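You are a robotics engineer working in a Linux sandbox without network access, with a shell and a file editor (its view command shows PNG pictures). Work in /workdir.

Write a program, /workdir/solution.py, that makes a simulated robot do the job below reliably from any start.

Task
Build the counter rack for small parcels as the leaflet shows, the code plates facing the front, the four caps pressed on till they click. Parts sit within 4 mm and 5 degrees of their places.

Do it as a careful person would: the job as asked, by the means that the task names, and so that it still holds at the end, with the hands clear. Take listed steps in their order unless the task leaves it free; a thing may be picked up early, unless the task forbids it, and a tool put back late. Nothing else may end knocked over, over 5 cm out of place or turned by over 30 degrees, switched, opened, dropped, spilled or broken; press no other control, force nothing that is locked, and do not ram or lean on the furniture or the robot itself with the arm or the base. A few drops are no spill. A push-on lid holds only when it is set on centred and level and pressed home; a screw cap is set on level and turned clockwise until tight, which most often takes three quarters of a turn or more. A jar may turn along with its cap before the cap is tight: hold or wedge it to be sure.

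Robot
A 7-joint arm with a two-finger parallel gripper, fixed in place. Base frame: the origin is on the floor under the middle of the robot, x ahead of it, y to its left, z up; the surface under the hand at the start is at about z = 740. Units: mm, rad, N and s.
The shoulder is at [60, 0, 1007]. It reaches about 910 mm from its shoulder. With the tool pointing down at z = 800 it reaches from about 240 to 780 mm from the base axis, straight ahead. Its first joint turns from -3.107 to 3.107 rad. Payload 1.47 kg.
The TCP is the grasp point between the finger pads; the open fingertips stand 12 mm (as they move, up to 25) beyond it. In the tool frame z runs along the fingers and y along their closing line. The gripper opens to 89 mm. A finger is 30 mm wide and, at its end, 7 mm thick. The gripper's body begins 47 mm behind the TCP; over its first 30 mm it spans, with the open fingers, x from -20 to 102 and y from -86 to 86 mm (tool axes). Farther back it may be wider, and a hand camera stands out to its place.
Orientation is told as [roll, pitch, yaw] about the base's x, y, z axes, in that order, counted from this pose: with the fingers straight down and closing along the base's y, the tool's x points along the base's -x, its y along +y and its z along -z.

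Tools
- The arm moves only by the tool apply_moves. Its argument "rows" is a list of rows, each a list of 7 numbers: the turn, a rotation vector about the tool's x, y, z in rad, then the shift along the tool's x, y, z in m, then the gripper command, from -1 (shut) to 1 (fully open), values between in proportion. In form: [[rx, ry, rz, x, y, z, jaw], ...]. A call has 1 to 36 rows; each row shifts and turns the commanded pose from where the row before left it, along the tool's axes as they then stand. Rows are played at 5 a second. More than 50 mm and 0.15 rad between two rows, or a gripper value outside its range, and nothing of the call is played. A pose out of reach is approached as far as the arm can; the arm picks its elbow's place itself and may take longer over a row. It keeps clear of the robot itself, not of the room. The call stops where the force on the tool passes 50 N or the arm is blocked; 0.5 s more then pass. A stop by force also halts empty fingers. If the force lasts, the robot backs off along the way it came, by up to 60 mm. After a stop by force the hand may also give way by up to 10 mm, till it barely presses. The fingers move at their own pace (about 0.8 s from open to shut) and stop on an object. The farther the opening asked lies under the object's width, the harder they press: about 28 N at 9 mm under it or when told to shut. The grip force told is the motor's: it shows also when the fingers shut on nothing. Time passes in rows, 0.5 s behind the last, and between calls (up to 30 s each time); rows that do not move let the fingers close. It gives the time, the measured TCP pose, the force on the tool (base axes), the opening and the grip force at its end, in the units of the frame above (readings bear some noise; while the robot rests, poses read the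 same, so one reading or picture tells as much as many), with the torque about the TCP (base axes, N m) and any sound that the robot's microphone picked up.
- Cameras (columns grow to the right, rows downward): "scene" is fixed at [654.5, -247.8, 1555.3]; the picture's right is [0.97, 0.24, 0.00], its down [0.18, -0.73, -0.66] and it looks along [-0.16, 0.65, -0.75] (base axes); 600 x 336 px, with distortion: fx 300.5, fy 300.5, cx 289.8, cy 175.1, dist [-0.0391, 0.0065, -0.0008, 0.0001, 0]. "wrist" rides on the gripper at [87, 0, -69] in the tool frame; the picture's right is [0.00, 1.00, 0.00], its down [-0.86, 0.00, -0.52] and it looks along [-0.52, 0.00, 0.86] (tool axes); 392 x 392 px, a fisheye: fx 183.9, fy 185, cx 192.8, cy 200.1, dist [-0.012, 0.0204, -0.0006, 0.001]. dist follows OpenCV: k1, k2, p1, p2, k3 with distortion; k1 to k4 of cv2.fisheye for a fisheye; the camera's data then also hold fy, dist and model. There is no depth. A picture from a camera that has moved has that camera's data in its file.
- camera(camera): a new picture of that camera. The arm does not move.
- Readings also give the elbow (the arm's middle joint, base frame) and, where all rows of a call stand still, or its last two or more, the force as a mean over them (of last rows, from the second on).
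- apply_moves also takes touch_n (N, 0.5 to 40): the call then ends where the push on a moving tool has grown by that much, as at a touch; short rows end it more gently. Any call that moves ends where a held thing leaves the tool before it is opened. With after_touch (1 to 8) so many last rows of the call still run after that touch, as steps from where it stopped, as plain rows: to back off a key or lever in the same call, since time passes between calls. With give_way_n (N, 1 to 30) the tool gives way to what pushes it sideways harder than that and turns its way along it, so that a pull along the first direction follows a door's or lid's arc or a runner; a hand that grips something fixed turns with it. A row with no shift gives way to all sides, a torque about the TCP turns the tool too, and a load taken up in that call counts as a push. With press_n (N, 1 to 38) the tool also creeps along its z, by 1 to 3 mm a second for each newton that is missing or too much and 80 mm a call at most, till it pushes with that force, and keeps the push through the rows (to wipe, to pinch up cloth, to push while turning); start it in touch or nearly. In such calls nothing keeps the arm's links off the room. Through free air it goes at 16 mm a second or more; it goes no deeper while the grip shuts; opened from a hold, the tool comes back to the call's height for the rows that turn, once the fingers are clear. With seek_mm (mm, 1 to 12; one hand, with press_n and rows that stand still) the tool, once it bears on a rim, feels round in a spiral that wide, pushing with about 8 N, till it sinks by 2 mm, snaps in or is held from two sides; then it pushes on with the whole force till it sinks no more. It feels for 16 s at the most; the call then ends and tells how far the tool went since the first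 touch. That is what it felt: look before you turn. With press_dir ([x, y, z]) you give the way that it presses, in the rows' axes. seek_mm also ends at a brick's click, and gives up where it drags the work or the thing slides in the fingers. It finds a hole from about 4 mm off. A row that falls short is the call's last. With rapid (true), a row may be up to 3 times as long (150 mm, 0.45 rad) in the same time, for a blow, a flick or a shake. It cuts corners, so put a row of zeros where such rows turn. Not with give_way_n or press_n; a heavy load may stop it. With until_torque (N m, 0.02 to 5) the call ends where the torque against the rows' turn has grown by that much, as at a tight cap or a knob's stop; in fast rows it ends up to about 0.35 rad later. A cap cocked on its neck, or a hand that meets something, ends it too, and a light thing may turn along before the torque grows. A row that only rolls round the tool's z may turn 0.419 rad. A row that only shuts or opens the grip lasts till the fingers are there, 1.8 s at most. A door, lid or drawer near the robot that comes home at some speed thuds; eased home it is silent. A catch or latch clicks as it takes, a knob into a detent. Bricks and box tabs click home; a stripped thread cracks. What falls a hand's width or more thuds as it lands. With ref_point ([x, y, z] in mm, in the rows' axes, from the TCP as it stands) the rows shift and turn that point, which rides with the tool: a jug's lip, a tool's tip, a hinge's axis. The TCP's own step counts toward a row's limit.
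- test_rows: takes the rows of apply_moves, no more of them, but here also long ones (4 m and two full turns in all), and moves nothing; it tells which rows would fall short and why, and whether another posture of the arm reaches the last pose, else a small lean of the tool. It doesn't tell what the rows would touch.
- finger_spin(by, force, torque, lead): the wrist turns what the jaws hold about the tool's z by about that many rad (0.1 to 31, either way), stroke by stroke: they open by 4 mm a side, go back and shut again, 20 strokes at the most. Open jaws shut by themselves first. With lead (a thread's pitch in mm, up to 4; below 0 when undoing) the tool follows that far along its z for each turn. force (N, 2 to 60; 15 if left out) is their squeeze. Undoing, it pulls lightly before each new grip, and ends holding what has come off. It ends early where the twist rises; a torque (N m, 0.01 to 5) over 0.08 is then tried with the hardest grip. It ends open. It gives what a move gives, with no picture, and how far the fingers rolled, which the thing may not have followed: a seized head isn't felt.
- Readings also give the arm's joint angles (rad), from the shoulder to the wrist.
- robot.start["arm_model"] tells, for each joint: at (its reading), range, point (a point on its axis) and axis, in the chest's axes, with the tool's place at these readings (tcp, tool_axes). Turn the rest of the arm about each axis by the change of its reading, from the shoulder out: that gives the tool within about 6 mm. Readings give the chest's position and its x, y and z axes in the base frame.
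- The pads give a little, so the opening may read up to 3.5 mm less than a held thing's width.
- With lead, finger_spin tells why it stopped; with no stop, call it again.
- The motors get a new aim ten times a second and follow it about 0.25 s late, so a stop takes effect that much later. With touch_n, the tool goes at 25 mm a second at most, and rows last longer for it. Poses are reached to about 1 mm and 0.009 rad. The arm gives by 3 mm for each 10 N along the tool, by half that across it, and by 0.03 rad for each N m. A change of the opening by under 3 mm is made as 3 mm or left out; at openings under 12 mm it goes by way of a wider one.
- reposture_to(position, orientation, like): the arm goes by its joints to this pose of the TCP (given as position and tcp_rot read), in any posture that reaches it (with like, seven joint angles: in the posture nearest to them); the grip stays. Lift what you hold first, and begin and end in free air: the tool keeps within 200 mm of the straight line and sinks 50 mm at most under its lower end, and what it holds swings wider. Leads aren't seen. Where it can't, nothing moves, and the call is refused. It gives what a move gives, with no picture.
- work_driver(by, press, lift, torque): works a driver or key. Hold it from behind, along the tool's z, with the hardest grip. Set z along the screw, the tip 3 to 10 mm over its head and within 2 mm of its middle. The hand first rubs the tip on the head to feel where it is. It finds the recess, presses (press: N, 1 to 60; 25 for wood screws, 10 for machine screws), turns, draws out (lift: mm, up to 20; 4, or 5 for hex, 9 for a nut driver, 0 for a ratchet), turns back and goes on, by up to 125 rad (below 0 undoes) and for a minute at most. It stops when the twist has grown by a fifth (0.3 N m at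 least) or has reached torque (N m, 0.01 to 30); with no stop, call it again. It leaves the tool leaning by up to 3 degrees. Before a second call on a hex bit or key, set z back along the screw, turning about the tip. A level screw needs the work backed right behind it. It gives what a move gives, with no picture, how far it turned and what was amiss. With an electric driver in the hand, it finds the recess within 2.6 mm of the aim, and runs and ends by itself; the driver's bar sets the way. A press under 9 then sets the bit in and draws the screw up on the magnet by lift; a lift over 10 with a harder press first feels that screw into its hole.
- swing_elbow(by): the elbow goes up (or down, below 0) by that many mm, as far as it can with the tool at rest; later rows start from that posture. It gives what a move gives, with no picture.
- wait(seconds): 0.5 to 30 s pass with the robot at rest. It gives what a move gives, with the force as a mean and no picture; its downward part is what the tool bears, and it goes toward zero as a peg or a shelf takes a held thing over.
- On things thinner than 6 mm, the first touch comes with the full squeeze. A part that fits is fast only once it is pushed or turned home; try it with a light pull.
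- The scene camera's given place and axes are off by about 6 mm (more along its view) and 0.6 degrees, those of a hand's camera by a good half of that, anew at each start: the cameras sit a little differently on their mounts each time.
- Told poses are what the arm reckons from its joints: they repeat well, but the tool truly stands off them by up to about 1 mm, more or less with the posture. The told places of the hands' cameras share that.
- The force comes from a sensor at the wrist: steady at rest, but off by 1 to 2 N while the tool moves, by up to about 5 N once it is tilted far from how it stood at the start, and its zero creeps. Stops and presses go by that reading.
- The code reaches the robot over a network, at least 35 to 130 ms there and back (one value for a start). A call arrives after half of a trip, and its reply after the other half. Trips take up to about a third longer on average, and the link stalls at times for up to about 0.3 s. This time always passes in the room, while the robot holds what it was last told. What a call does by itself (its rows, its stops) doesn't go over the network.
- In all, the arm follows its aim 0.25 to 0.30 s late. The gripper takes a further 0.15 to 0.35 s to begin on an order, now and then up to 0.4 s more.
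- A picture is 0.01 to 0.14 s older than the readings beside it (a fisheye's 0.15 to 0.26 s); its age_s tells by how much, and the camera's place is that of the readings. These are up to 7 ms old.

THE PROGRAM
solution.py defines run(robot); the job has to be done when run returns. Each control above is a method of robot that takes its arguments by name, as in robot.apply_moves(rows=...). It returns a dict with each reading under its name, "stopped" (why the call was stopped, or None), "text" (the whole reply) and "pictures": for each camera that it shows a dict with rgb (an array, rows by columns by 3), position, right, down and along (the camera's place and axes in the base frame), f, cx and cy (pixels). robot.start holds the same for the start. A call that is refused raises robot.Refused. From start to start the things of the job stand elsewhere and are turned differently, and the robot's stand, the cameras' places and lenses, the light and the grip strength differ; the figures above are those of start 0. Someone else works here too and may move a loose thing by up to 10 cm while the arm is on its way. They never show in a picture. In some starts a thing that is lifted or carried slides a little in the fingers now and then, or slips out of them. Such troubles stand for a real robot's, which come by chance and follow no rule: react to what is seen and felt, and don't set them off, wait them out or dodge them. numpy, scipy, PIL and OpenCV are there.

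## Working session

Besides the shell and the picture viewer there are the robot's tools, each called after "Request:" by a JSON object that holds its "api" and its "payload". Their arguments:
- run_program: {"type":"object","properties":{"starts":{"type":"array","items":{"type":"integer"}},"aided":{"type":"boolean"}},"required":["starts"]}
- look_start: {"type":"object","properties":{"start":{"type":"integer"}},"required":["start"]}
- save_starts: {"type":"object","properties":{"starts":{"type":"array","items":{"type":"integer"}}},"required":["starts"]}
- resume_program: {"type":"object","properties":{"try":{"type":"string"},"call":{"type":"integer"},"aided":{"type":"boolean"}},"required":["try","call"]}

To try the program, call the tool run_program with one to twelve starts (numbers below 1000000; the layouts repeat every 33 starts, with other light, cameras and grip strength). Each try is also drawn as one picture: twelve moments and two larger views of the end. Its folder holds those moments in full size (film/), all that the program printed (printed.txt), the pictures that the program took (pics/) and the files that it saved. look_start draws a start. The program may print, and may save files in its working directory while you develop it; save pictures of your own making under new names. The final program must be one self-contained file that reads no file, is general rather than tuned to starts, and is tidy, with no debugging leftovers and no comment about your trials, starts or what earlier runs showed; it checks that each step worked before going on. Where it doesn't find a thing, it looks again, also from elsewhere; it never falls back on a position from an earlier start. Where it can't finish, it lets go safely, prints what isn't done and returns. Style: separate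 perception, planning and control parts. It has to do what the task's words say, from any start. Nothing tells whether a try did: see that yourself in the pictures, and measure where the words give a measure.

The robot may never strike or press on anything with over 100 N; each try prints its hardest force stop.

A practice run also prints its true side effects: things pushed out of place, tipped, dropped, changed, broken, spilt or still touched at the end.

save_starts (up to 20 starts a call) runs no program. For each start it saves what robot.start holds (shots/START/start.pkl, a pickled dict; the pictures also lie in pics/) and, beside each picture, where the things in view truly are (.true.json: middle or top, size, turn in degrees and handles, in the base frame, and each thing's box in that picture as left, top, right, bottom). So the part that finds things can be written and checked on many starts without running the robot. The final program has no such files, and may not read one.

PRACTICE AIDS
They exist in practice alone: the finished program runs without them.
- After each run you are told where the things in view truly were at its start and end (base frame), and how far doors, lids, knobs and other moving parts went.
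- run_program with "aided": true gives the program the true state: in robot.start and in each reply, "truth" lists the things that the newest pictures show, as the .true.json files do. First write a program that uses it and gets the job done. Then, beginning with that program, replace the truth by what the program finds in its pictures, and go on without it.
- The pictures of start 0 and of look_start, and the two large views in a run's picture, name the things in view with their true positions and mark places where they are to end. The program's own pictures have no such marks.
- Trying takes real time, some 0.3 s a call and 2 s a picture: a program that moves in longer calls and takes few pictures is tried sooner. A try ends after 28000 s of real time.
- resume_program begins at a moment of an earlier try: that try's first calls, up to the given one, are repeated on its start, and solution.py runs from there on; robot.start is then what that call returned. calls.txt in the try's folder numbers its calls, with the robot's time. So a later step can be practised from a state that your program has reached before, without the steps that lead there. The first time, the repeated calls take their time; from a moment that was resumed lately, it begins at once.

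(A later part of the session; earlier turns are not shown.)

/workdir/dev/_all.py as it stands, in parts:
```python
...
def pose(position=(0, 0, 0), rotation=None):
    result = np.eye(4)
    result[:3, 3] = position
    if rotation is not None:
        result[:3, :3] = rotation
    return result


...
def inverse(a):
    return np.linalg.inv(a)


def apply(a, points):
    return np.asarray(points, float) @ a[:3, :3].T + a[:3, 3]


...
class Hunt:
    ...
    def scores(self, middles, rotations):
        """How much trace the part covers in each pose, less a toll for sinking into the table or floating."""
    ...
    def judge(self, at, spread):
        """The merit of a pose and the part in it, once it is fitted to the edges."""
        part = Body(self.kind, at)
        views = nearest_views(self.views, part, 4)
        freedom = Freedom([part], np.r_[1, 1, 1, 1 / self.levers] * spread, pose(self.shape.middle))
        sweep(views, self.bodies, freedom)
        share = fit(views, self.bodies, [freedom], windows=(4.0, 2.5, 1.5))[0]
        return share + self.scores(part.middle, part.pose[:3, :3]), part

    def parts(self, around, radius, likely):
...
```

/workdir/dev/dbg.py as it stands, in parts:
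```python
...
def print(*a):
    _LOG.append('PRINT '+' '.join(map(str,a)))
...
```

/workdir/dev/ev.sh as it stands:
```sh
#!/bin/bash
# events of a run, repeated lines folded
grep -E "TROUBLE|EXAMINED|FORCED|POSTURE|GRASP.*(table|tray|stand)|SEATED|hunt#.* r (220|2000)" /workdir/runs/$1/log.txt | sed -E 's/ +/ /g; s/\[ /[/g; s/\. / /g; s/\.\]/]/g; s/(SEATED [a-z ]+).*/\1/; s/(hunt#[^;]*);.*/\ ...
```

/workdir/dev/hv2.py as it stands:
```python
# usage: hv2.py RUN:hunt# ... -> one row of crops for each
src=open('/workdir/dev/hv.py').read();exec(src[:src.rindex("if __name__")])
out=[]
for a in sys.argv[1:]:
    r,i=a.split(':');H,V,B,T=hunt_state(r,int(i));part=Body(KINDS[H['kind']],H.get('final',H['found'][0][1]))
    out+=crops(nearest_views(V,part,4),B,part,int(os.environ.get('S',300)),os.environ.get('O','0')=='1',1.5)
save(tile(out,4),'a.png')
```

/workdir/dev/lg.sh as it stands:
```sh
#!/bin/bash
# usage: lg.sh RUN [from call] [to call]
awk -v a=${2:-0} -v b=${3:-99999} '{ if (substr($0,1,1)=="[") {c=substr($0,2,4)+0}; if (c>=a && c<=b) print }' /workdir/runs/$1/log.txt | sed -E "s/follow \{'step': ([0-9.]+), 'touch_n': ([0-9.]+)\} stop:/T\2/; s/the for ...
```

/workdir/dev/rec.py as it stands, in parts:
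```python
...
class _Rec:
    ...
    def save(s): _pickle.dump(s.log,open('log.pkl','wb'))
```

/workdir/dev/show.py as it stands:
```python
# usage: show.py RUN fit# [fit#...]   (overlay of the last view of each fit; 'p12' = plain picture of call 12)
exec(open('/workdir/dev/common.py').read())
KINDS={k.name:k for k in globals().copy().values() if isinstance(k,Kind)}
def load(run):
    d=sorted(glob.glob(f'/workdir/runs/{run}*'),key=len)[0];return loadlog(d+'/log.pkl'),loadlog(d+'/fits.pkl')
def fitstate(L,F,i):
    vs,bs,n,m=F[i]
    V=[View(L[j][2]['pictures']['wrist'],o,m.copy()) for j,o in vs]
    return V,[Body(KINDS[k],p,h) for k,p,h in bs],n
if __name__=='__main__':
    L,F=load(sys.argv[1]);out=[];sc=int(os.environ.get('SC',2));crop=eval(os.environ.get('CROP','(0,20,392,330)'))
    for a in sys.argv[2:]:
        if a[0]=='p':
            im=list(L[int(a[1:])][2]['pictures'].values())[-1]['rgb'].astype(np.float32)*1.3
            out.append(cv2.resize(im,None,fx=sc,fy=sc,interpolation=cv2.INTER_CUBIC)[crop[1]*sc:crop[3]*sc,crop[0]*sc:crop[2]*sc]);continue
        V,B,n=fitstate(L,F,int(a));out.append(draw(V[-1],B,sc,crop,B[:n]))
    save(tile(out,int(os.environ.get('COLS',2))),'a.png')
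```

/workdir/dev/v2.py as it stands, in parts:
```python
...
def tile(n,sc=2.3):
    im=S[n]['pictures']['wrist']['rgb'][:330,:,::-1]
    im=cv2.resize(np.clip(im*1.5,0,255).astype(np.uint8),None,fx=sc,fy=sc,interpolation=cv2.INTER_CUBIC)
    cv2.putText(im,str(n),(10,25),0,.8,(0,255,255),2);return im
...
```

View /workdir/runs/036_start7/film.png

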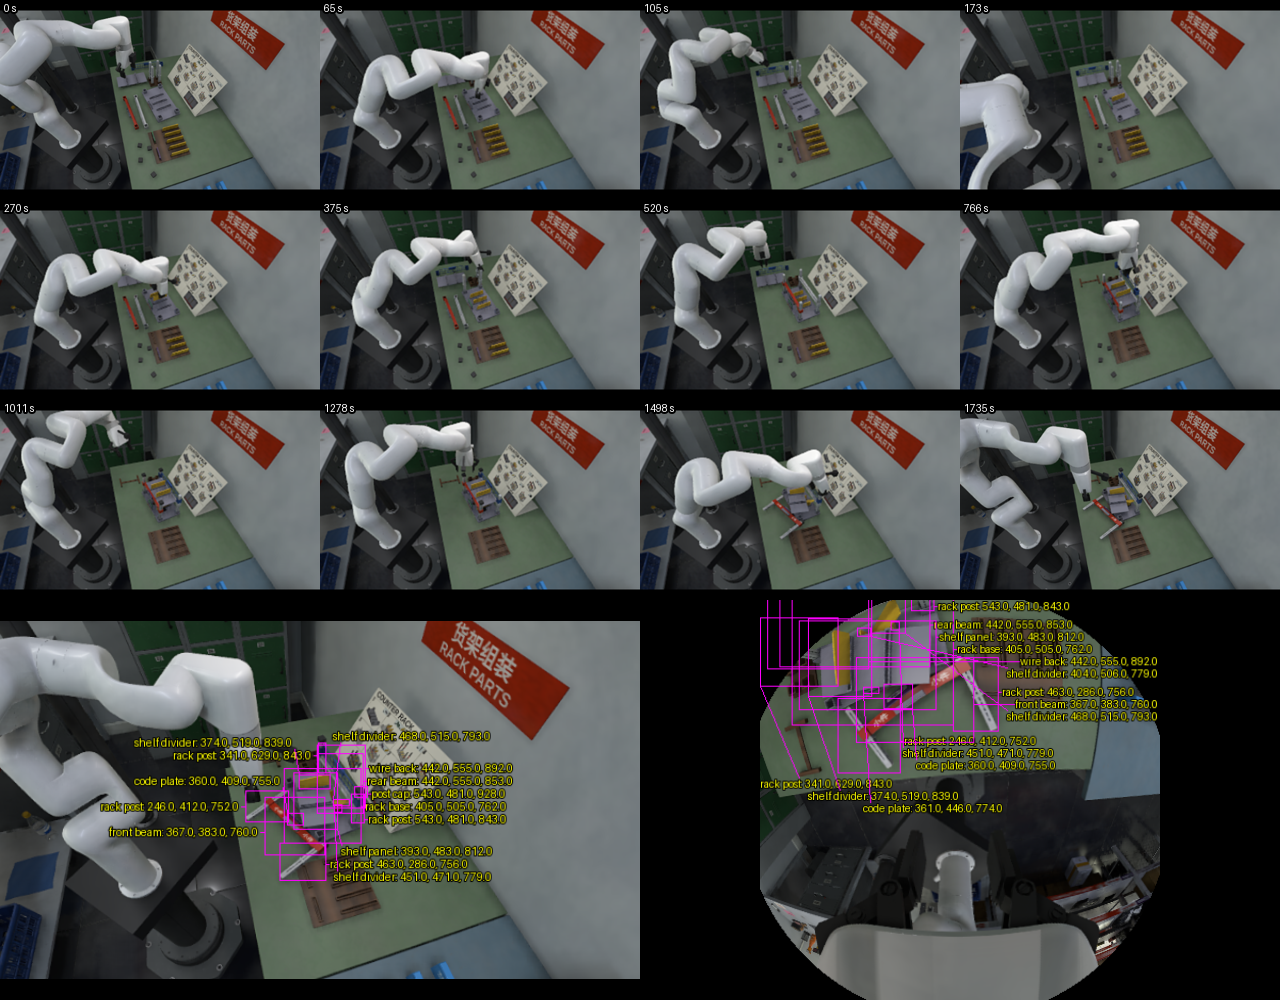

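```bash
cd /workdir; W=210 dev/ev.sh 036_start7 451 506; grep -n "class Shape" -A75 src/10_geometry.py; python - <<'E'
exec(open('/workdir/dev/show.py').read().split("if __name__")[0])
L,F=load('036_start7');c=[i for i in range(453,506) if L[i][0]=='camera'];print(c)
save(tile([cv2.resize((L[i][2]['pictures']['wrist']['rgb']*1.3).clip(0,255).astype(np.uint8)[:330,30:362],None,fx=1.2,fy=1.2) for i in c[1:4]+c[13:18]],4),'a.png')
E
```

```text
451 FORCED DROP cap [518.6 497.2 995.9]
453 TROUBLE the cap slipped out of the fingers
464 hunt#6 cap r 220 0.44 [303 566 833] up[0.8 -0.5 0 ]
472 EXAMINED 0.22 [331 548 763] up[0.7 -0.7 -0.2]
481 EXAMINED 0.17 [327 554 763] up[0.4 -0.7 0.7]
490 hunt#9 cap r 2000 0.52 [253 556 941] up[-0.7 0.6 -0.4]
498 EXAMINED 0.56 [265 531 756] up[0.4 0.3 -0.9]
506 EXAMINED 0.14 [68 880 753] up[0.7 -0.7 0 ]
506 TROUBLE the cap cannot be gripped where it is
91:class Shape:
92-    """A solid made of six-sided blocks, with its edges cut into short pieces.
93-
94-    `holes` are the middles and outward normals of dark round holes in its upright faces.
95-    """
96-
97-    FACES = np.array([(0, 1, 2), (4, 6, 5), (0, 4, 1), (2, 3, 6), (0, 2, 4), (1, 5, 3)])
98-    EDGES = [(a, a | bit) for a in range(8) for bit in (1, 2, 4) if not a & bit]
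99-
100-    HOLE_RADIUS = 2.25
101-
102-    def __init__(self, blocks, piece=6.0, holes=()):
103-        self.blocks, self.holes = blocks, np.reshape([middle for middle, _ in holes], (-1, 3))
104-        self.corners = np.array([corners for corners, _ in blocks], float)
105-        self.colours = np.array([colour for _, colour in blocks], float)
106-        a, b, c = (self.corners[:, self.FACES[:, i]] for i in range(3))
107-        self.normals = unit(np.cross(b - a, c - a))
108-        self.offsets = (self.normals * a).sum(-1)
109-        self.low = self.corners.min((0, 1))
110-        self.high = self.corners.max((0, 1))
111-        self.middle, self.size = (self.low + self.high) / 2, np.linalg.norm(self.high - self.low)
112-        middles, spans = [], []
113-        for corners in self.corners:
114-            for i, j in self.EDGES:
115-                span = corners[j] - corners[i]
116-                count = int(np.ceil(np.linalg.norm(span) / piece - 1e-6))
117-                middles += [corners[i] + span * (k + 0.5) / count for k in range(count)]
118-                spans += [span / max(count, 1)] * count
119-        for middle, normal in holes:
120-            for outward in (Z, -Z, np.cross(Z, normal), np.cross(normal, Z)):
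121-                middles.append(middle + outward * self.HOLE_RADIUS)
122-                spans.append(np.cross(outward, normal) * 3)
123-        _, first = np.unique(np.round(middles, 2) + 0.0, axis=0, return_index=True)
124-        first = first[np.linalg.norm(np.array(spans)[first], axis=1) > 2.9]
125-        self.edge_points, self.edge_spans = np.array(middles)[first], np.array(spans)[first]
126-
127-    def cast(self, origin, directions):
128-        """Depth, block and face of the first hit of each ray; the depth of a miss is infinite."""
129-        count = len(directions)
130-        depth, block, face = np.full(count, np.inf), np.zeros(count, int), np.zeros(count, int)
131-        with np.errstate(divide="ignore", invalid="ignore"):
132-            a, b = (self.low - origin) / directions, (self.high - origin) / directions
133-            rays = np.flatnonzero(np.maximum(a, b).min(1) >= np.minimum(a, b).max(1).clip(0))
134-            if len(rays) == 0:
135-                return depth, block, face
136-            slope = np.einsum("bfk,rk->fbr", self.normals, directions[rays], optimize=True)
137-            reach = (self.offsets - self.normals @ origin).T[..., None] / slope
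138-        entries = np.where(slope < 0, reach, -np.inf)
139-        entry, leave = entries.max(0), np.where(slope >= 0, reach, np.inf).min(0)
140-        entry[~((entry <= leave) & (entry > 0))] = np.inf
141-        first, index = entry.argmin(0), np.arange(len(rays))
142-        depth[rays], block[rays] = entry[first, index], first
143-        face[rays] = entries[:, first, index].argmax(0)
144-        return depth, block, face
145-
146-    def in_hole(self, points, margin=0.0):
147-        return (np.linalg.norm(points[:, None] - self.holes, axis=-1) < self.HOLE_RADIUS + margin).any(1)
148-
149-    @functools.cached_property
150-    def skin(self):
151-        """Points all over the blocks' faces."""
152-        points = []
153-        for corners in self.corners:
154-            sides = corners[[4, 2, 1]] - corners[0]
155-            shares = [np.linspace(0, 1, int(length / 7) + 2) for length in np.linalg.norm(sides, axis=1)]
156-            grid = np.stack(np.meshgrid(*shares), -1).reshape(-1, 3)
157-            points.append(corners[0] + grid[((grid == 0) | (grid == 1)).any(1)] @ sides)
158-        return np.concatenate(points)
159-
160-    @functools.cached_property
161-    def core(self):
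162-        """Points spread evenly through the solid, counted from its middle."""
163-        random, sides = np.random.default_rng(0), self.corners[:, [4, 2, 1]] - self.corners[:, :1]
164-        volumes = np.abs(np.linalg.det(sides))
165-        blocks = np.searchsorted(volumes.cumsum() / volumes.sum(), np.linspace(0.005, 0.995, 100))
166-        return self.corners[blocks, 0] + (random.random((100, 1, 3)) @ sides[blocks])[:, 0] - self.middle
[456, 458, 460, 462, 464, 466, 468, 470, 472, 475, 477, 479, 481, 484, 486, 488, 490, 492, 494, 496, 498, 500, 502, 504]
```

View /workdir/dev/a.png

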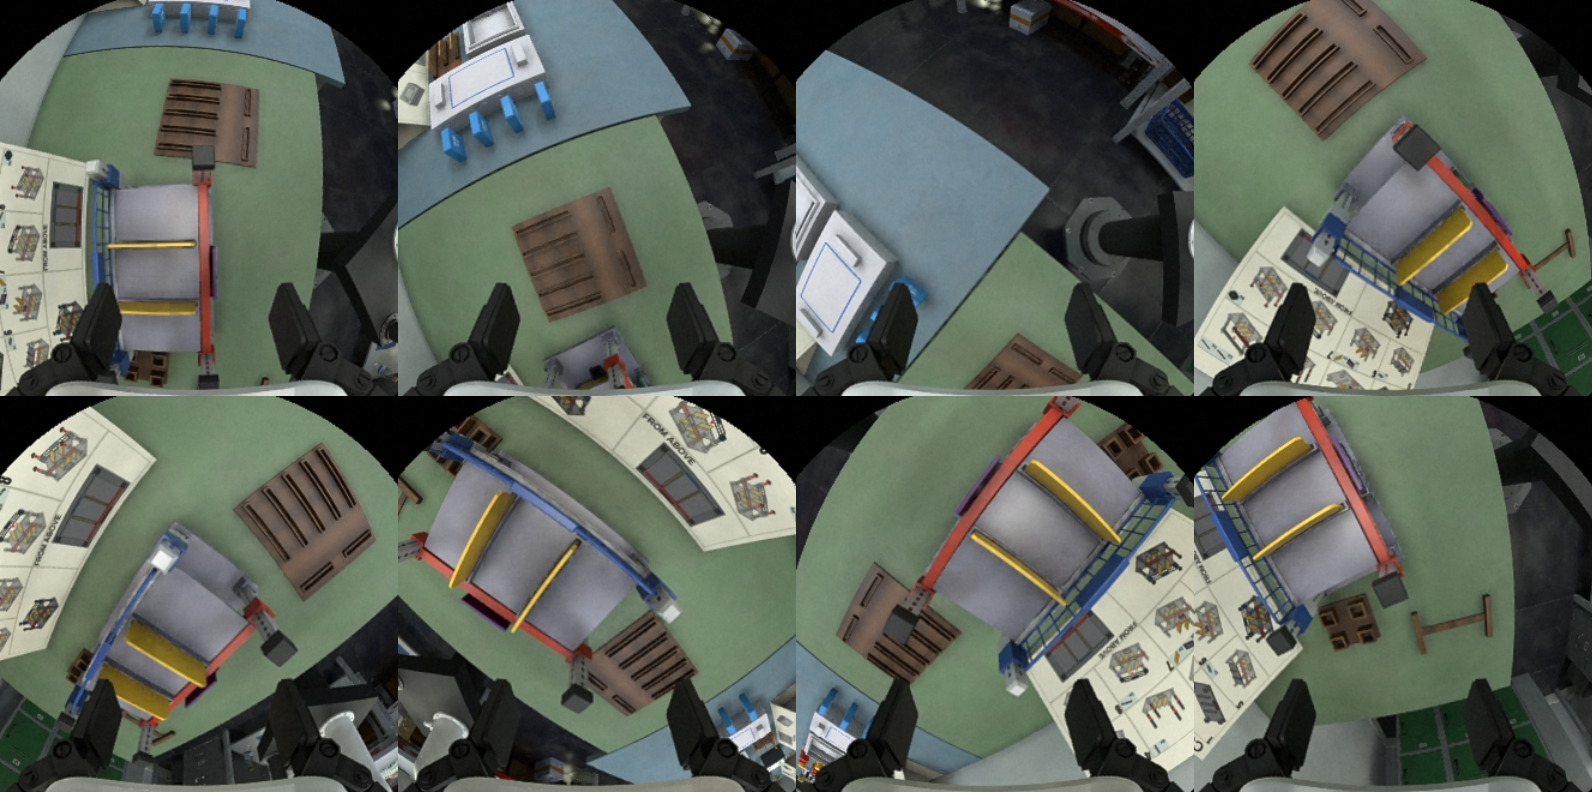

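```bash
cd /workdir; python - <<'E'
import sys; sys.path.insert(0,'/workdir/dev'); from ed import sub
sub('10','''    def in_hole(self, points, margin=0.0):''','''    def contains(self, points):
        return (self.normals @ points.T < self.offsets[..., None]).all(1).any(0)

    def in_hole(self, points, margin=0.0):''')
sub('42','''        """The merit of a pose and the part in it, once it is fitted to the edges."""''','''        """The merit of a pose and the part in it, once it is fitted to the edges; it cannot be inside another body."""''')
sub('42','''        return share + self.scores(part.middle, part.pose[:3, :3]), part
''','''        core = apply(part.pose, self.shape.core + self.shape.middle)
        inside = np.any([body.shape.contains(apply(inverse(body.pose), core)) for body in self.bodies], 0).mean()
        return share + self.scores(part.middle, part.pose[:3, :3]) - 2 * max(0, inside - 0.3), part
''')
E
for r in 9 48 49; do echo == $r; X="POSTURE|hunt" W=130 dev/ev.sh 036_start$r 300 720 | tail -22; done
```

```text
== 9
305 SEATED purple code plate 
322 SEATED divider 
331 FORCED DROP divider [475.3 371.2 1068.7]
333 TROUBLE the divider slipped out of the fingers
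352 EXAMINED 1.51 [505 362 877] up[-0.7 0.7 0 ]
355 GRASP divider at [1.6 0 23 ] out [1 -0 -0] w 46 tilt -50 slant 50 depth 1.9 open 68 -> tray[764 174 795] up[0 1 -0]
387 TROUBLE the divider slipped out of the fingers
406 EXAMINED 1.51 [733 285 744] up[0.7 0.7 -0.1]
411 TROUBLE the divider had to be slid
430 EXAMINED 1.52 [732 285 744] up[0.7 0.7 -0.1]
435 TROUBLE the divider had to be slid
454 EXAMINED 1.53 [735 283 744] up[0.7 0.7 -0.1]
459 TROUBLE the divider had to be slid
479 EXAMINED 1.53 [736 283 744] up[0.7 0.7 -0.1]
484 TROUBLE the divider had to be slid
503 EXAMINED 1.54 [735 283 744] up[0.7 0.7 -0.1]
508 TROUBLE the divider had to be slid
527 EXAMINED 1.44 [742 283 742] up[0.7 0.7 0 ]
532 TROUBLE the divider had to be slid
551 EXAMINED 1.39 [760 284 742] up[0.7 0.7 0 ]
556 TROUBLE the divider had to be slid
== 48
350 SEATED shelf panel 
367 SEATED purple code plate 
376 FORCED DROP divider [712.6 123.2 961 ]
378 TROUBLE the divider slipped out of the fingers
397 EXAMINED 1.11 [731 100 765] up[0.6 -0.6 0.6]
402 TROUBLE the divider had to be slid
421 EXAMINED 1.10 [729 100 764] up[0.6 -0.6 0.6]
426 TROUBLE the divider had to be slid
445 EXAMINED 1.12 [730 100 764] up[0.6 -0.6 0.6]
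450 TROUBLE the divider had to be slid
469 EXAMINED 1.16 [725 98 762] up[0.6 -0.6 0.6]
474 TROUBLE the divider had to be slid
493 EXAMINED 1.15 [721 93 762] up[0.6 -0.6 0.6]
498 TROUBLE the divider had to be slid
517 EXAMINED 1.19 [721 93 762] up[0.6 -0.6 0.6]
523 TROUBLE the divider had to be slid
542 EXAMINED 1.15 [721 93 762] up[0.6 -0.6 0.6]
547 TROUBLE the divider had to be slid
566 EXAMINED 1.18 [720 93 762] up[0.6 -0.6 0.6]
572 TROUBLE the divider had to be slid
591 EXAMINED 1.15 [721 93 763] up[0.6 -0.6 0.6]
596 TROUBLE the divider had to be slid
== 49
407 TROUBLE the front beam slipped out of the fingers
426 EXAMINED 1.35 [345 219 753] up[-0 -0 1]
443 SEATED front beam 
465 SEATED shelf panel 
482 SEATED purple code plate 
491 FORCED DROP divider [711.6 122.9 1000.1]
493 TROUBLE the divider slipped out of the fingers
512 EXAMINED 1.14 [711 123 768] up[0 -0 1]
529 SEATED divider 
538 FORCED DROP divider [496.8 313.3 1069.2]
540 TROUBLE the divider slipped out of the fingers
559 EXAMINED 1.45 [505 322 867] up[-0.6 0.8 -0 ]
565 TROUBLE the divider had to be slid
584 EXAMINED 1.27 [539 489 743] up[0.8 0.6 0.1]
584 TROUBLE the divider cannot be gripped where it is
595 TROUBLE the divider cannot be gripped where it is
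606 TROUBLE the divider cannot be gripped where it is
617 TROUBLE the divider cannot be gripped where it is
628 TROUBLE the divider cannot be gripped where it is
640 TROUBLE the divider cannot be gripped where it is
651 TROUBLE the divider cannot be gripped where it is
662 TROUBLE the divider cannot be gripped where it is
```

```bash
cd /workdir; W=190 dev/lg.sh 036_start9 355 412 | grep -v "fit#.*\(tray\|base\) 0\|hunt#\|SURVEY" | head -50;  W=190 dev/lg.sh 036_start49 559 566 | grep -v "hunt#\|SURVEY"; grep -h "hunt#.* r [0-9][0-9] " runs/036_start9/log.txt runs/036_start48/log.txt runs/036_start49/log.txt | cut -c1-60 | sed -n '2,4p;11,13p;$p'
```

```text
[355 816] fit#113 divider 0.88 (-0.7 -0.4 0 | 0 0 -0.2);
[355 816] flips divider [0.53] -> [0.66] 
[355 816] GRASP divider at [ 1.6 0. 23. ] out [ 1. -0. -0.] w 46 tilt -50 slant 50 depth 1.9 open 68 -> tray[764. 174. 795.] up[ 0. 1. -0.]
[357 820] T5 None left (0.4 -0.3 0.4 | 0 0 -0.2) F [ 0.1 2.1 -0.6] w 68.0 
[358 823] T3 None left (0.6 -0.1 0.6 | 0 0 -0.2) F [ 0.2 2.2 -0.7] w 68.0 
[361 828] T10 None left (0.4 -0.6 0.6 | -0.2 0 -0.2) F [ 0.2 2.3 -0.8] w 45.9 
[362 828] fit#114 held divider slid -0.2 tell 0.81 (-0.4 0.3 0.2 | 0.1 0.1 0)
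[362 828] TOOK divider w 45.9 F [ 0.2 2.3 -0.8] q [0.5 0.5]
[364 837] POSTURE [ 0.7 -0.1 0. 1.7 0. 1.5 0. ] None
[366 842] fit#116 held divider slid -0.6 tell 0.65 (0.1 0.1 -0.8 | 0.1 0 -0.1)
[368 845] T4 None left (-0.1 -1.7 -1.2 | 0.3 -0.3 0.2) F [-1. -1.5 -1.9] w 45.9 
[369 845] fit#118 held divider slid -0.4 tell 0.65 (0 0.1 -0.6 | 0.1 0 0)
[370 847] T4 None left (0.3 -1.1 -1.2 | 0.2 -0.3 0.3) F [-1. -1.3 -1.8] w 45.9 
[371 849] T3 row 6:he force on the tool left (3.9 -1.6 -6.4 | 0.2 -0.3 0.3) F [-0.9 -1.3 -1.3] w 45.9 
[371 849] LOWER divider True height 0.4 q [-0.3 1.7] 
[374 852] fit#119 divider 0.51 (6.3 -1.9 0 | 0 0 -0.2);
[376 857] fit#120 divider 0.53 (-2.1 0.1 0 | 0 0 7.3);
[376 857] flips divider [0.66] -> [0.66] 
[377 859] ELBOW 0.675
[379 861] fit#121 divider 0.43 (0.3 -0.4 0 | 0 0 -2.8);
[379 861] flips divider [0.66] -> [0.64] 
[379 861] GRASP divider at [ 0. 0. 46.] out [0. 0. 1.] w 3.1 tilt -50 slant 40 depth 31 open 25 -> step
[381 866] T5 None left (-0.4 0.2 0.4 | 0 -0.1 0) F [ 0.4 1.9 -0.3] w 25.5 
[383 870] T10 None left (-0.8 0 0.4 | 0.1 0 0) F [ 0.3 2.1 -0.5] w 2.7 
[384 870] fit#122 held divider slid -0.1 tell 0.81 (-1.3 0.1 -1.3 | 0 0.2 0)
[384 870] TOOK divider w 2.7 F [ 0.3 2.1 -0.5] q [ 0.6 -1.3]
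[385 875] follow {} stop: row 18the held thing left t left (-106.2 -165.4 -40.2 | -43.7 35.6 -87.1) F [-1. 0.5 -0.1] w 0 thud
[387 879] TROUBLE the divider slipped out of the fingers
PRINT Looking again: the divider slipped out of the fingers.
[406 930] flips divider [0.03] -> [0.16] FLIPPED
[406 930] EXAMINED 1.51 [733. 285. 744.] up[ 0.7 0.7 -0.1]
[409 951] T2 row 6:he force on the tool left (0 -0.3 -6.0 | 0.3 0 0) F [-0.3 1.4 0.6] w 0 
[410 952] follow {'step': 4, 'press_n': 3, 'press_dir': [-0.3419582634502767, 004698556127182535, 0.9397033944965779], 'touch_n': 12} stop: row 4:he force on the tool left (-15.3 -27.8 -5.2 
[411 954] TROUBLE the divider had to be slid
PRINT Looking again: the divider had to be slid.
[559 1436] flips divider [0.01] -> [0.39] FLIPPED
[559 1436] EXAMINED 1.45 [505. 322. 867.] up[-0.6 0.8 -0. ]
[560 1455] ELBOW 0.456
[563 1463] T2 row 6:he force on the tool left (0.5 0.7 -6.4 | -0.2 -0.3 -0.2) F [-0.7 -0.1 0.4] w 0 
[564 1470] follow {'step': 4, 'press_n': 3, 'press_dir': [0.004999979166692709, 0029999580001364, 0.9999830000856664], 'touch_n': 12} stop: None left (0.2 -0.4 17.1 | 0 0.2 0) F [-0.4 0.4 -0
[565 1472] TROUBLE the divider had to be slid
PRINT Looking again: the divider had to be slid.
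[406   930]   hunt#5 divider r 75 1.53 [733. 285. 745.] up[-
[430  1008]   hunt#7 divider r 75 1.52 [733. 285. 744.] up[ 
[454  1089]   hunt#9 divider r 75 1.53 [735. 283. 744.] up[ 
[445  1138]   hunt#15 divider r 75 1.09 [730. 101. 764.] up[
[469  1222]   hunt#17 divider r 75 1.13 [724.  99. 762.] up[
[493  1302]   hunt#19 divider r 75 1.13 [720.  94. 762.] up[
[584  1522]   hunt#19 divider r 75 1.32 [539. 489. 744.] up[
```

```bash
cd /workdir; S=250 O=1 python dev/hv2.py 036_start9:5 036_start48:13 036_start49:17 036_start49:19; grep -c . runs/036_start48/log.txt; grep "press_n" runs/036_start9/log.txt runs/036_start48/log.txt | sed -E 's/.*touch_n.: 12\}//' | cut -c1-130
```

```text
369
 stop: row 4:he force on the tool  left (-15.3 -27.8 -5.2 | 0.0 0.0 -0.0) F [0.3 1.  0. ] w 0.0 
 stop: row 9:he force on the tool  left (-6.9 -10.0 -0.8 | -0.2 -0.1 0.5) F [0.2 1.3 0.8] w 0.0 
 stop: row 6:he force on the tool  left (-30.8 -31.6 -9.5 | -0.0 -0.1 0.1) F [-0.2  1.8  0.3] w 0.0 
 stop: None left (-1.5 -0.7 2.1 | -0.2 0.4 0.0) F [0.  1.4 1.1] w 0.0 
 stop: None left (-1.3 0.9 2.3 | 0.0 -0.0 0.0) F [-0.2  1.   1.7] w 0.0 
 stop: None left (0.9 -0.5 0.5 | 0.1 0.0 -0.0) F [-1.6  0.4  4. ] w 0.0 
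 stop: None left (-0.1 -1.5 0.2 | 0.1 0.1 -0.0) F [-1.4  0.9  3.5] w 0.0 
 stop: None left (9.8 1.2 21.2 | 0.2 0.1 0.2) F [-0.9  0.  -0.4] w 0.0 
 stop: None left (-17.7 1.0 22.6 | -0.2 -0.1 0.0) F [-2.7 -2.3  4.4] w 0.0 
 stop: None left (1.1 1.5 14.7 | -0.1 0.3 -0.1) F [0.5 1.5 2.1] w 0.0 
 stop: row 18the force on the tool left (-11.4 -60.3 15.5 | 1.2 0.3 -0.7) F [ 0.   0.1 -0.4] w 0.0 
 stop: None left (-0.6 0.3 7.3 | -0.1 0.0 0.0) F [-0.6 -0.3 -0.4] w 0.0 
 stop: None left (2.0 1.8 4.2 | -0.1 -0.0 -0.0) F [-0.2 -0.1 -0.5] w 0.0 
 stop: None left (-0.5 0.7 8.3 | -0.1 0.0 -0.0) F [-0.5  0.  -0.7] w 0.0 
 stop: None left (-0.4 0.2 9.4 | -0.0 -0.0 0.0) F [-0.3 -0.1 -0.2] w 0.0 
 stop: None left (-1.8 -0.3 26.5 | -0.0 0.0 0.0) F [-0.3 -0.5 -0.4] w 0.0 
```

View /workdir/dev/a.png

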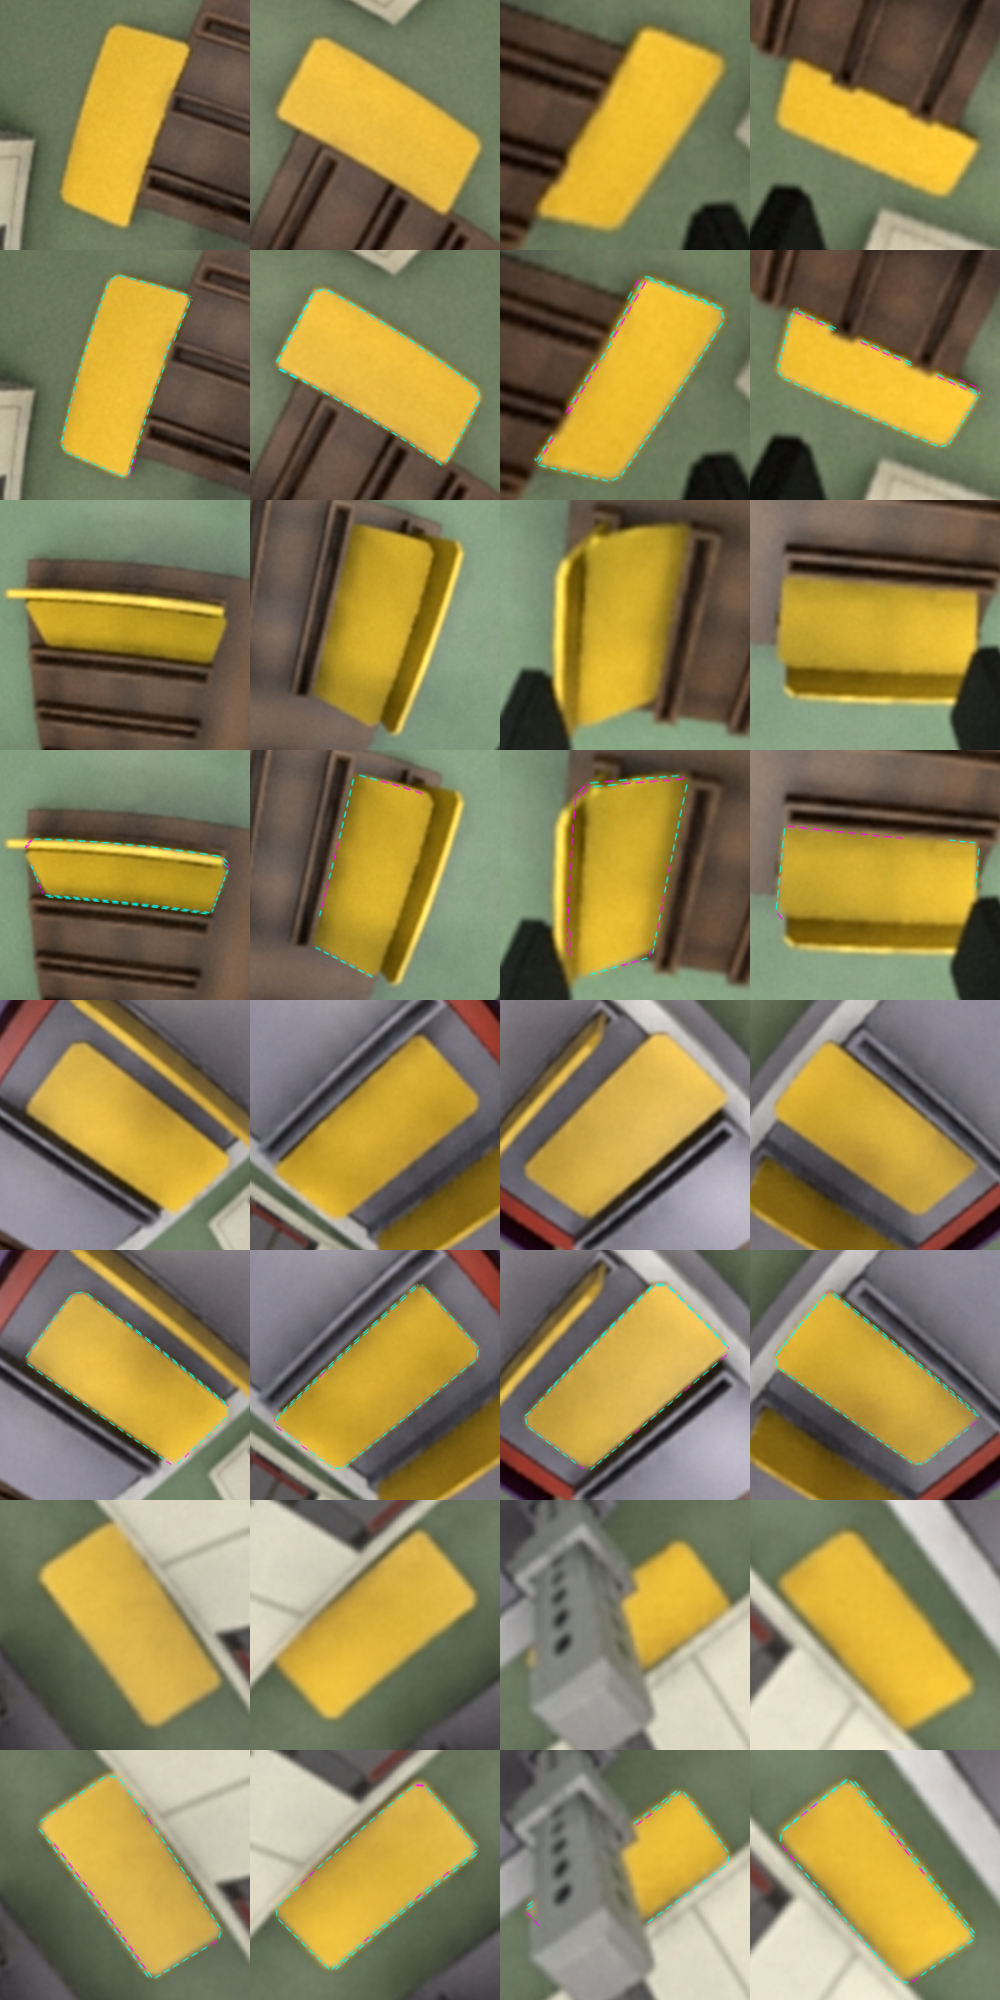

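```bash
cd /workdir; echo == 45; X="hunt" W=140 dev/ev.sh 036_start45 60 420 | tail -32; echo == 1; X="hunt" W=140 dev/ev.sh 036_start1 300 520; echo == 51;  X="hunt" W=120 dev/ev.sh 036_start51 440 640 | head -20
```

```text
== 45
68 EXAMINED 1.42 [574 362 774] up[-0.6 0.8 -0 ]
70 GRASP divider at [-1.6 0 23 ] out [-1 0 0] w 46 tilt -10 slant 9 depth 1.9 open 68 -> table[666 -46 742] up[-1 0 0]
89 GRASP divider at [-1.6 14 23 ] out [-1 0 0] w 46 tilt 40 slant 40 depth 1.9 open 68 -> tray[645 296 795] up[-0 1 -0]
124 SEATED divider 
133 FORCED DROP divider [616.7 306.1 894.9]
135 TROUBLE the divider slipped out of the fingers
157 EXAMINED 1.25 [656 250 768] up[-0 0 1]
174 SEATED divider 
184 TROUBLE the divider slipped out of the fingers
203 EXAMINED 1.39 [505 402 764] up[0.7 -0.6 -0.2]
208 TROUBLE the divider had to be slid
227 EXAMINED 1.32 [531 431 764] up[0.7 -0.6 -0.3]
230 GRASP divider at [-1.6 28 23 ] out [-1 0 0] w 46 tilt 10 slant 18 depth 1.9 open 68 -> table[562 50 742] up[-1 0 0]
237 TROUBLE the divider did not come between the fingers
256 EXAMINED 1.36 [529 434 764] up[0.8 -0.6 -0.3]
260 GRASP divider at [-1.6 -42 23 ] out [-1 0 0] w 46 tilt 10 slant 18 depth 1.9 open 68 -> table[46 594 742] up[-1 0 0]
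267 TROUBLE the divider did not come between the fingers
286 EXAMINED 1.32 [529 433 764] up[-0.8 0.6 0.3]
288 GRASP divider at [-1.6 -42 23 ] out [-1 0 0] w 46 tilt 30 slant 33 depth 1.9 open 68 -> table[46 594 742] up[-1 0 0]
295 TROUBLE the divider did not come between the fingers
314 EXAMINED 1.46 [547 431 767] up[-1 0.1 -0.2]
319 TROUBLE the divider had to be slid
338 EXAMINED 1.47 [561 456 760] up[-1 0.3 0.1]
340 GRASP divider at [-1.6 14 23 ] out [-1 0 0] w 46 tilt 50 slant 32 depth 1.9 open 61 -> tray[701 239 795] up[-0 1 -0]
361 TROUBLE the divider is not where it was seen
380 EXAMINED 1.10 [691 218 795] up[-0.7 -0.7 -0 ]
387 TROUBLE there is no free way for the arm
399 TROUBLE there is no free way for the arm
410 TROUBLE the divider was put by
414 POSTURE
== 1
315 GRASP rear beam at [0 5.9 13 ] out [0 1 0] w 26.0 tilt 0 slant 0 depth 13 open 48 -> table[401 376 752] up[0 1 0]
333 GRASP rear beam at [-125.2 11.9 23 ] out [0 1 0] w 23.8 tilt -40 slant 40 depth 5.2 open 46 -> table[630 70 740] up[0 0 1]
366 SEATED rear beam 
383 SEATED front beam 
400 SEATED shelf panel 
409 FORCED DROP purple code plate [505.2 312.8 1024.9]
411 TROUBLE the purple code plate slipped out of the fingers
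440 EXAMINED 1.36 [688 9 742] up[0.7 0.7 0 ]
442 GRASP purple code plate at [0 -1.9 18 ] out [-0 -1 -0] w 36 tilt 0 slant 0 depth 2.7 open 58 -> table[347 375 742] up[0 -1 0]
462 POSTURE
489 POSTURE
499 TROUBLE the purple code plate was put by
== 51
445 SEATED divider 
455 TROUBLE the wire back slipped out of the fingers
474 EXAMINED 1.15 [427 593 766] up[0 -0 1]
493 SEATED wire back 
505 TROUBLE the cap slipped out of the fingers
524 EXAMINED 1.31 [503 45 747] up[0 0 -1]
526 GRASP cap at [0 -11.5 0 ] out [-0 -0 -1] w 23 tilt 50 slant 51 depth 12.5 open 45 -> table[505 55 752] up[0 1 0]
560 SEATED cap 
569 FORCED DROP cap [642 -67.8 892.9]
571 TROUBLE the cap slipped out of the fingers
590 EXAMINED 1.25 [649 -53 748] up[-0.1 0 1 ]
609 SEATED cap 
618 FORCED DROP cap [585.4 89.1 977.1]
620 TROUBLE the cap slipped out of the fingers
639 EXAMINED 0.24 [519 305 767] up[0.2 -0.9 -0.4]
```

```bash
cd /workdir; W=190 dev/lg.sh 036_start1 442 500 | grep -v "fit#.*\(tray\|base\) 0\|hunt#\|SURVEY\|T[345] None" | head -40; echo; W=190 dev/lg.sh 036_start45 340 412 | grep -v "fit#.*\(tray\|base\) 0\|hunt#\|SURVEY\|T[345] None" | head -34
```

```text
[442 1083] fit#116 purple code plate 0.92 (-0.3 0 0 | 0 0 0.2);
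[442 1083] flips purple code plate [2.3, 2.55, 3.19] -> [2.98, 3.24, 3.19] 
[442 1083] GRASP purple code plate at [ 0. -1.9 18. ] out [-0. -1. -0.] w 36 tilt 0 slant 0 depth 2.7 open 58 -> table[347. 375. 742.] up[ 0. -1. 0.]
[445 1088] T3 row 8:he force on the tool left (0.5 0 -2.7 | 0 -0.1 -0.1) F [-0.8 0.2 0.1] w 58.0 
[448 1093] T10 None left (-0.1 0.3 0.3 | 0 0 -0.1) F [-0.7 0.1 -1.1] w 36.0 
[449 1093] fit#117 held purple code plate slid -0.3 tell 0.91 (-0.1 0.2 -0.3 | 0 0 0)
[449 1093] TOOK purple code plate w 36.0 F [-0.7 0.1 -1.1] q [-0.2 0.8]
[451 1101] fit#118 held purple code plate slid -0.1 tell 0.93 (-0.3 0.2 -0.1 | 0 0 0.1)
[454 1104] fit#119 held purple code plate slid -0.1 tell 0.95 (-0.2 0.2 -0.1 | 0 0.1 0.1)
[456 1106] T3 row 3:he force on the tool left (-0.3 0.2 -7.3 | 0.1 0 -0.2) F [-0.5 0.3 -0.4] w 36.0 
[456 1106] LOWER purple code plate True height 0.3 q [ 0.3 -0.7] 
[459 1110] fit#120 purple code plate 0.96 (0 -0.4 0 | 0 0 0.3);
[462 1119] POSTURE [ 0.8 -0.1 0.2 1.8 0. 1.4 -0. ] None
[464 1122] fit#121 purple code plate 0.95 (0 0.4 -0.1 | 0 0 -0.4);
[464 1122] flips purple code plate [2.98, 3.24, 3.19] -> [3.23, 3.24, 3.19] 
[464 1122] GRASP purple code plate at [ 0. -1.9 24. ] out [-0. -1. -0.] w 64 tilt 40 slant 40 depth 2.7 open 86 -> step
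[467 1129] T3 row 11(-0.1 0.3 -2.3 | 0 0 -0.2) F [-0.6 0.1 -0.4] w 85.9 
[470 1134] T10 None left (0 0 0.3 | -0.2 -0.3 0.2) F [-0.2 0.1 -1. ] w 63.9 
[471 1134] fit#122 held purple code plate slid -0.3 tell 0.91 (0.2 0 -0.2 | 0 0 0)
[471 1134] TOOK purple code plate w 63.9 F [-0.2 0.1 -1. ] q [2. 2.4]
PRINT Looking again: it found no way there; nothing moved.
PRINT Looking again: it found no way there; nothing moved.
PRINT Looking again: it found no way there; nothing moved.
PRINT Looking again: it found no way there; nothing moved.
PRINT Looking again: it found no way there; nothing moved.
PRINT Looking again: it found no way there; nothing moved.
PRINT Looking again: it found no way there; nothing moved.
PRINT Looking again: it found no way there; nothing moved.
[489 1163] POSTURE [ 0.8 -0.1 0.2 1.8 0. 1.4 -0. ] None
[491 1167] fit#123 held purple code plate slid -0.1 tell 0.89 (0.2 0 0.1 | 0.1 0 0)
[494 1169] fit#124 held purple code plate slid 0 tell 0.91 (0.2 0 0.1 | 0.1 0 0)
[496 1172] T3 row 3:he force on the tool left (4.4 -0.8 -5.7 | -0.2 -0.1 0.1) F [-0.3 -0.6 0.3] w 63.9 
[496 1172] LOWER purple code plate True height 0.2 q [1. 2.2] 
[499 1175] fit#125 purple code plate 0.93 (1.2 0 0 | 0 0 0.2);
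[499 1175] TROUBLE the purple code plate was put by

[340 927] fit#43 divider 0.95 (0 0 0.1 | 0 0 0);
[340 927] flips divider [1.26] -> [1.34] 
[340 927] GRASP divider at [-1.6 14. 23. ] out [-1. 0. 0.] w 46 tilt 50 slant 32 depth 1.9 open 61 -> tray[701. 239. 795.] up[-0. 1. -0.]
[346 937] T10 None left (-0.2 -0.1 0.4 | 0.1 -0.3 0.1) F [ 0.8 0.5 -0.9] w 46.1 
[347 937] fit#44 held divider slid -0.8 tell 0.77 (0.6 0.2 -0.6 | 0 0.1 0)
[347 937] TOOK divider w 46.1 F [ 0.8 0.5 -0.9] q [ 0.6 -0.8]
[349 943] fit#46 held divider slid 0.7 tell 0.87 (0.9 0.3 0.2 | 0 0.1 0)
[352 946] fit#48 held divider slid 0.5 tell 0.95 (0.2 0.1 0.5 | 0 0.1 0)
[354 950] T3 row 6:he force on the tool left (-3.9 0.3 -3.6 | 0 0.2 -0.1) F [ 1.3 0.2 -0.3] w 46.1 
[354 950] LOWER divider True height -1.7 q [ 0.2 -1.1] 
[357 954] fit#49 divider 0.59 (2.0 -0.4 -0.2 | 0 0 -4.6);
[359 959] fit#50 divider 0.43 (5.7 2.9 0 | 0 0 -19.9);
[359 959] flips divider [1.34] -> [1.23] 
[361 962] fit#51 divider 0.30 (6.2 0.6 0 | 0 0 23.7);
[361 962] TROUBLE the divider is not where it was seen
PRINT Looking again: the divider is not where it was seen.
[380 1012] flips divider [1.23] -> [1.15] 
[380 1012] EXAMINED 1.10 [691. 218. 795.] up[-0.7 -0.7 -0. ]
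[382 1030] fit#52 divider 0.57 (-0.8 -0.4 0 | 0 0 2.0);
[382 1030] flips divider [1.15] -> [1.17] 
[382 1030] GRASP divider at [ 0. 0. 46.] out [0. 0. 1.] w 3.1 tilt -50 slant 41 depth 31 open 25 -> step
[386 1038] T10 None left (-0.2 0.7 -1.0 | 0.1 0 -0.2) F [ 0.6 0.5 -0.9] w 3.2 
[387 1038] fit#53 held divider slid -0.6 tell 0.78 (-0.3 0.2 -1.0 | 0 0.1 0.1)
[387 1038] TOOK divider w 3.2 F [ 0.6 0.5 -0.9] q [ 0.6 -1.3]
[387 1038] TROUBLE there is no free way for the arm
PRINT Looking again: there is no free way for the arm.
[391 1049] ELBOW -0.71
[399 1060] TROUBLE there is no free way for the arm
PRINT Looking again: there is no free way for the arm.
[402 1079] fit#55 held divider SLID 5.7 tell 0.83 (-3.1 0.1 4.8 | 0 -1.2 0)
[405 1083] fit#57 held divider slid -0.5 tell 0.77 (0.2 0 -0.4 | 0 0 0)
[407 1086] T3 row 6:he force on the tool left (5.5 -0.2 -4.5 | 0 0.2 0.2) F [1. 0. 0.4] w 3.2 
[407 1086] LOWER divider True height 0 q [ 0.6 -0.3] 
[410 1091] fit#58 divider 0.70 (-0.8 1.7 0 | 0 0 0.4);
```

```bash
cd /workdir; W=170 dev/lg.sh 036_start45 227 296 | grep -v "fit#.*\(tray\|base\) 0\|hunt#\|SURVEY\|flips\|PRINT" | head -30; python - <<'E'
exec(open('/workdir/dev/show.py').read().split("if __name__")[0])
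L,F=load('036_start45')
for i in list(range(231,238))+list(range(261,268))+list(range(289,296)):print(i,np.round(L[i][2]['position'],1),L[i][2]['grip_width'],np.round(L[i][2]['force'],1),str(L[i][2]['stopped'])[:20],L[i][2].get('heard',''))
E
SC=3 CROP="(96,110,290,304)" COLS=3 python dev/show.py 036_start45 $(grep -B2 "GRASP divider at .*w 46" runs/036_start45/log.txt | grep -E "^\[(230|260|288)" | grep -o "fit#[0-9]*" | tr -d 'fit#')
```

```text
[227 564] EXAMINED 1.32 [531. 431. 764.] up[ 0.7 -0.6 -0.3]
[228 581] ELBOW 0.251
[230 586] fit#39 divider 0.76 (0.5 -0.5 0 | 0 0 0.7);
[230 586] GRASP divider at [-1.6 28. 23. ] out [-1. 0. 0.] w 46 tilt 10 slant 18 depth 1.9 open 68 -> table[562. 50. 742.] up[-1. 0. 0.]
[232 589] T5 None left (-0.5 0.5 0 | 0.2 -0.1 -0.2) F [ 0.5 -0.5 -0.5] w 67.5 
[233 591] T3 row 6:he force on the tool left (0.2 -0.4 -3.2 | 0 -0.1 -0.1) F [ 0. -0.2 0.2] w 67.5 
[237 600] TROUBLE the divider did not come between the fingers
[256 652] EXAMINED 1.36 [529. 434. 764.] up[ 0.8 -0.6 -0.3]
[258 673] fit#40 divider 0.84 (0.7 -0.3 0 | 0 0 -0.2);
[260 680] fit#41 divider 0.86 (-0.3 0.1 0 | 0 0 -0.1);
[260 680] GRASP divider at [ -1.6 -42. 23. ] out [-1. 0. 0.] w 46 tilt 10 slant 18 depth 1.9 open 68 -> table[ 46. 594. 742.] up[-1. 0. 0.]
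[262 683] T5 None left (0.3 0.5 -0.3 | -0.1 -0.1 0) F [ 0.8 0.1 -0.2] w 67.8 
[263 684] T3 row 6:he force on the tool left (0.7 -0.2 -3.5 | 0.2 0.2 0) F [-0.1 -0.3 0.4] w 67.8 
[267 693] TROUBLE the divider did not come between the fingers
[286 746] EXAMINED 1.32 [529. 433. 764.] up[-0.8 0.6 0.3]
[288 768] fit#42 divider 0.86 (0 0.1 0.1 | 0 0 0);
[288 768] GRASP divider at [ -1.6 -42. 23. ] out [-1. 0. 0.] w 46 tilt 30 slant 33 depth 1.9 open 68 -> table[ 46. 594. 742.] up[-1. 0. 0.]
[290 771] T5 None left (-0.3 0.5 -0.4 | 0 -0.1 -0.3) F [ 0.5 0.3 -0.5] w 67.5 
[291 772] T3 row 5:he force on the tool left (0.5 0 -3.8 | 0 -0.1 -0.3) F [0.3 0.2 0.5] w 67.5 
[295 780] TROUBLE the divider did not come between the fingers
231 [559.1 449.9 797.9] 67.5 [ 0.3 -0.3 -0.4] None 
232 [558.9 451.9 788.4] 67.5 [ 0.5 -0.5 -0.5] None 
233 [558.6 453.6 786.7] 67.5 [ 0.  -0.2  0.2] stopped in row 6: th 
234 [558.8 452.3 787.7] 67.5 [ 0.4 -0.1 -0.3] None 
235 [558.1 452.9 789.8] 0.0 [ 0.3 -0.1  2.8] None 
236 [558.  452.7 789.8] 67.8 [ 0.6  0.  -0.4] None 
237 [561.3 444.2 813.5] 67.8 [0.  0.3 0.3] None 
261 [565.  465.9 798.5] 67.8 [ 0.6 -0.1 -0.3] None 
262 [564.5 468.3 788.9] 67.8 [ 0.8  0.1 -0.2] None 
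263 [564.  469.6 787.2] 67.8 [-0.1 -0.3  0.4] stopped in row 6: th 
264 [564.2 468.1 788.2] 67.8 [ 0.4  0.2 -0.6] None 
265 [565.6 467.9 789.9] 0.0 [ 2.4 -1.6  2. ] None 
266 [564.1 468.6 788. ] 67.5 [ 0.5  0.1 -0.5] None 
267 [566.5 460.3 815. ] 67.5 [ 0.5 -0.3 -0.3] None 
289 [559.7 455.7 800.1] 67.5 [ 1.  -0.1 -0.3] None 
290 [561.  460.9 790.8] 67.5 [ 0.5  0.3 -0.5] None 
291 [561.3 462.7 789.7] 67.5 [0.3 0.2 0.5] stopped in row 5: th 
292 [560.7 461.1 789.7] 67.5 [ 0.6 -0.1 -0.1] None 
293 [561.  461.1 790.7] 0.0 [ 0.5  0.1 -0.2] None 
294 [560.8 462.  790. ] 67.5 [ 0.6  0.3 -0.3] None 
295 [556.8 444.7 816.4] 67.5 [ 0.5  0.2 -0.5] None 
```

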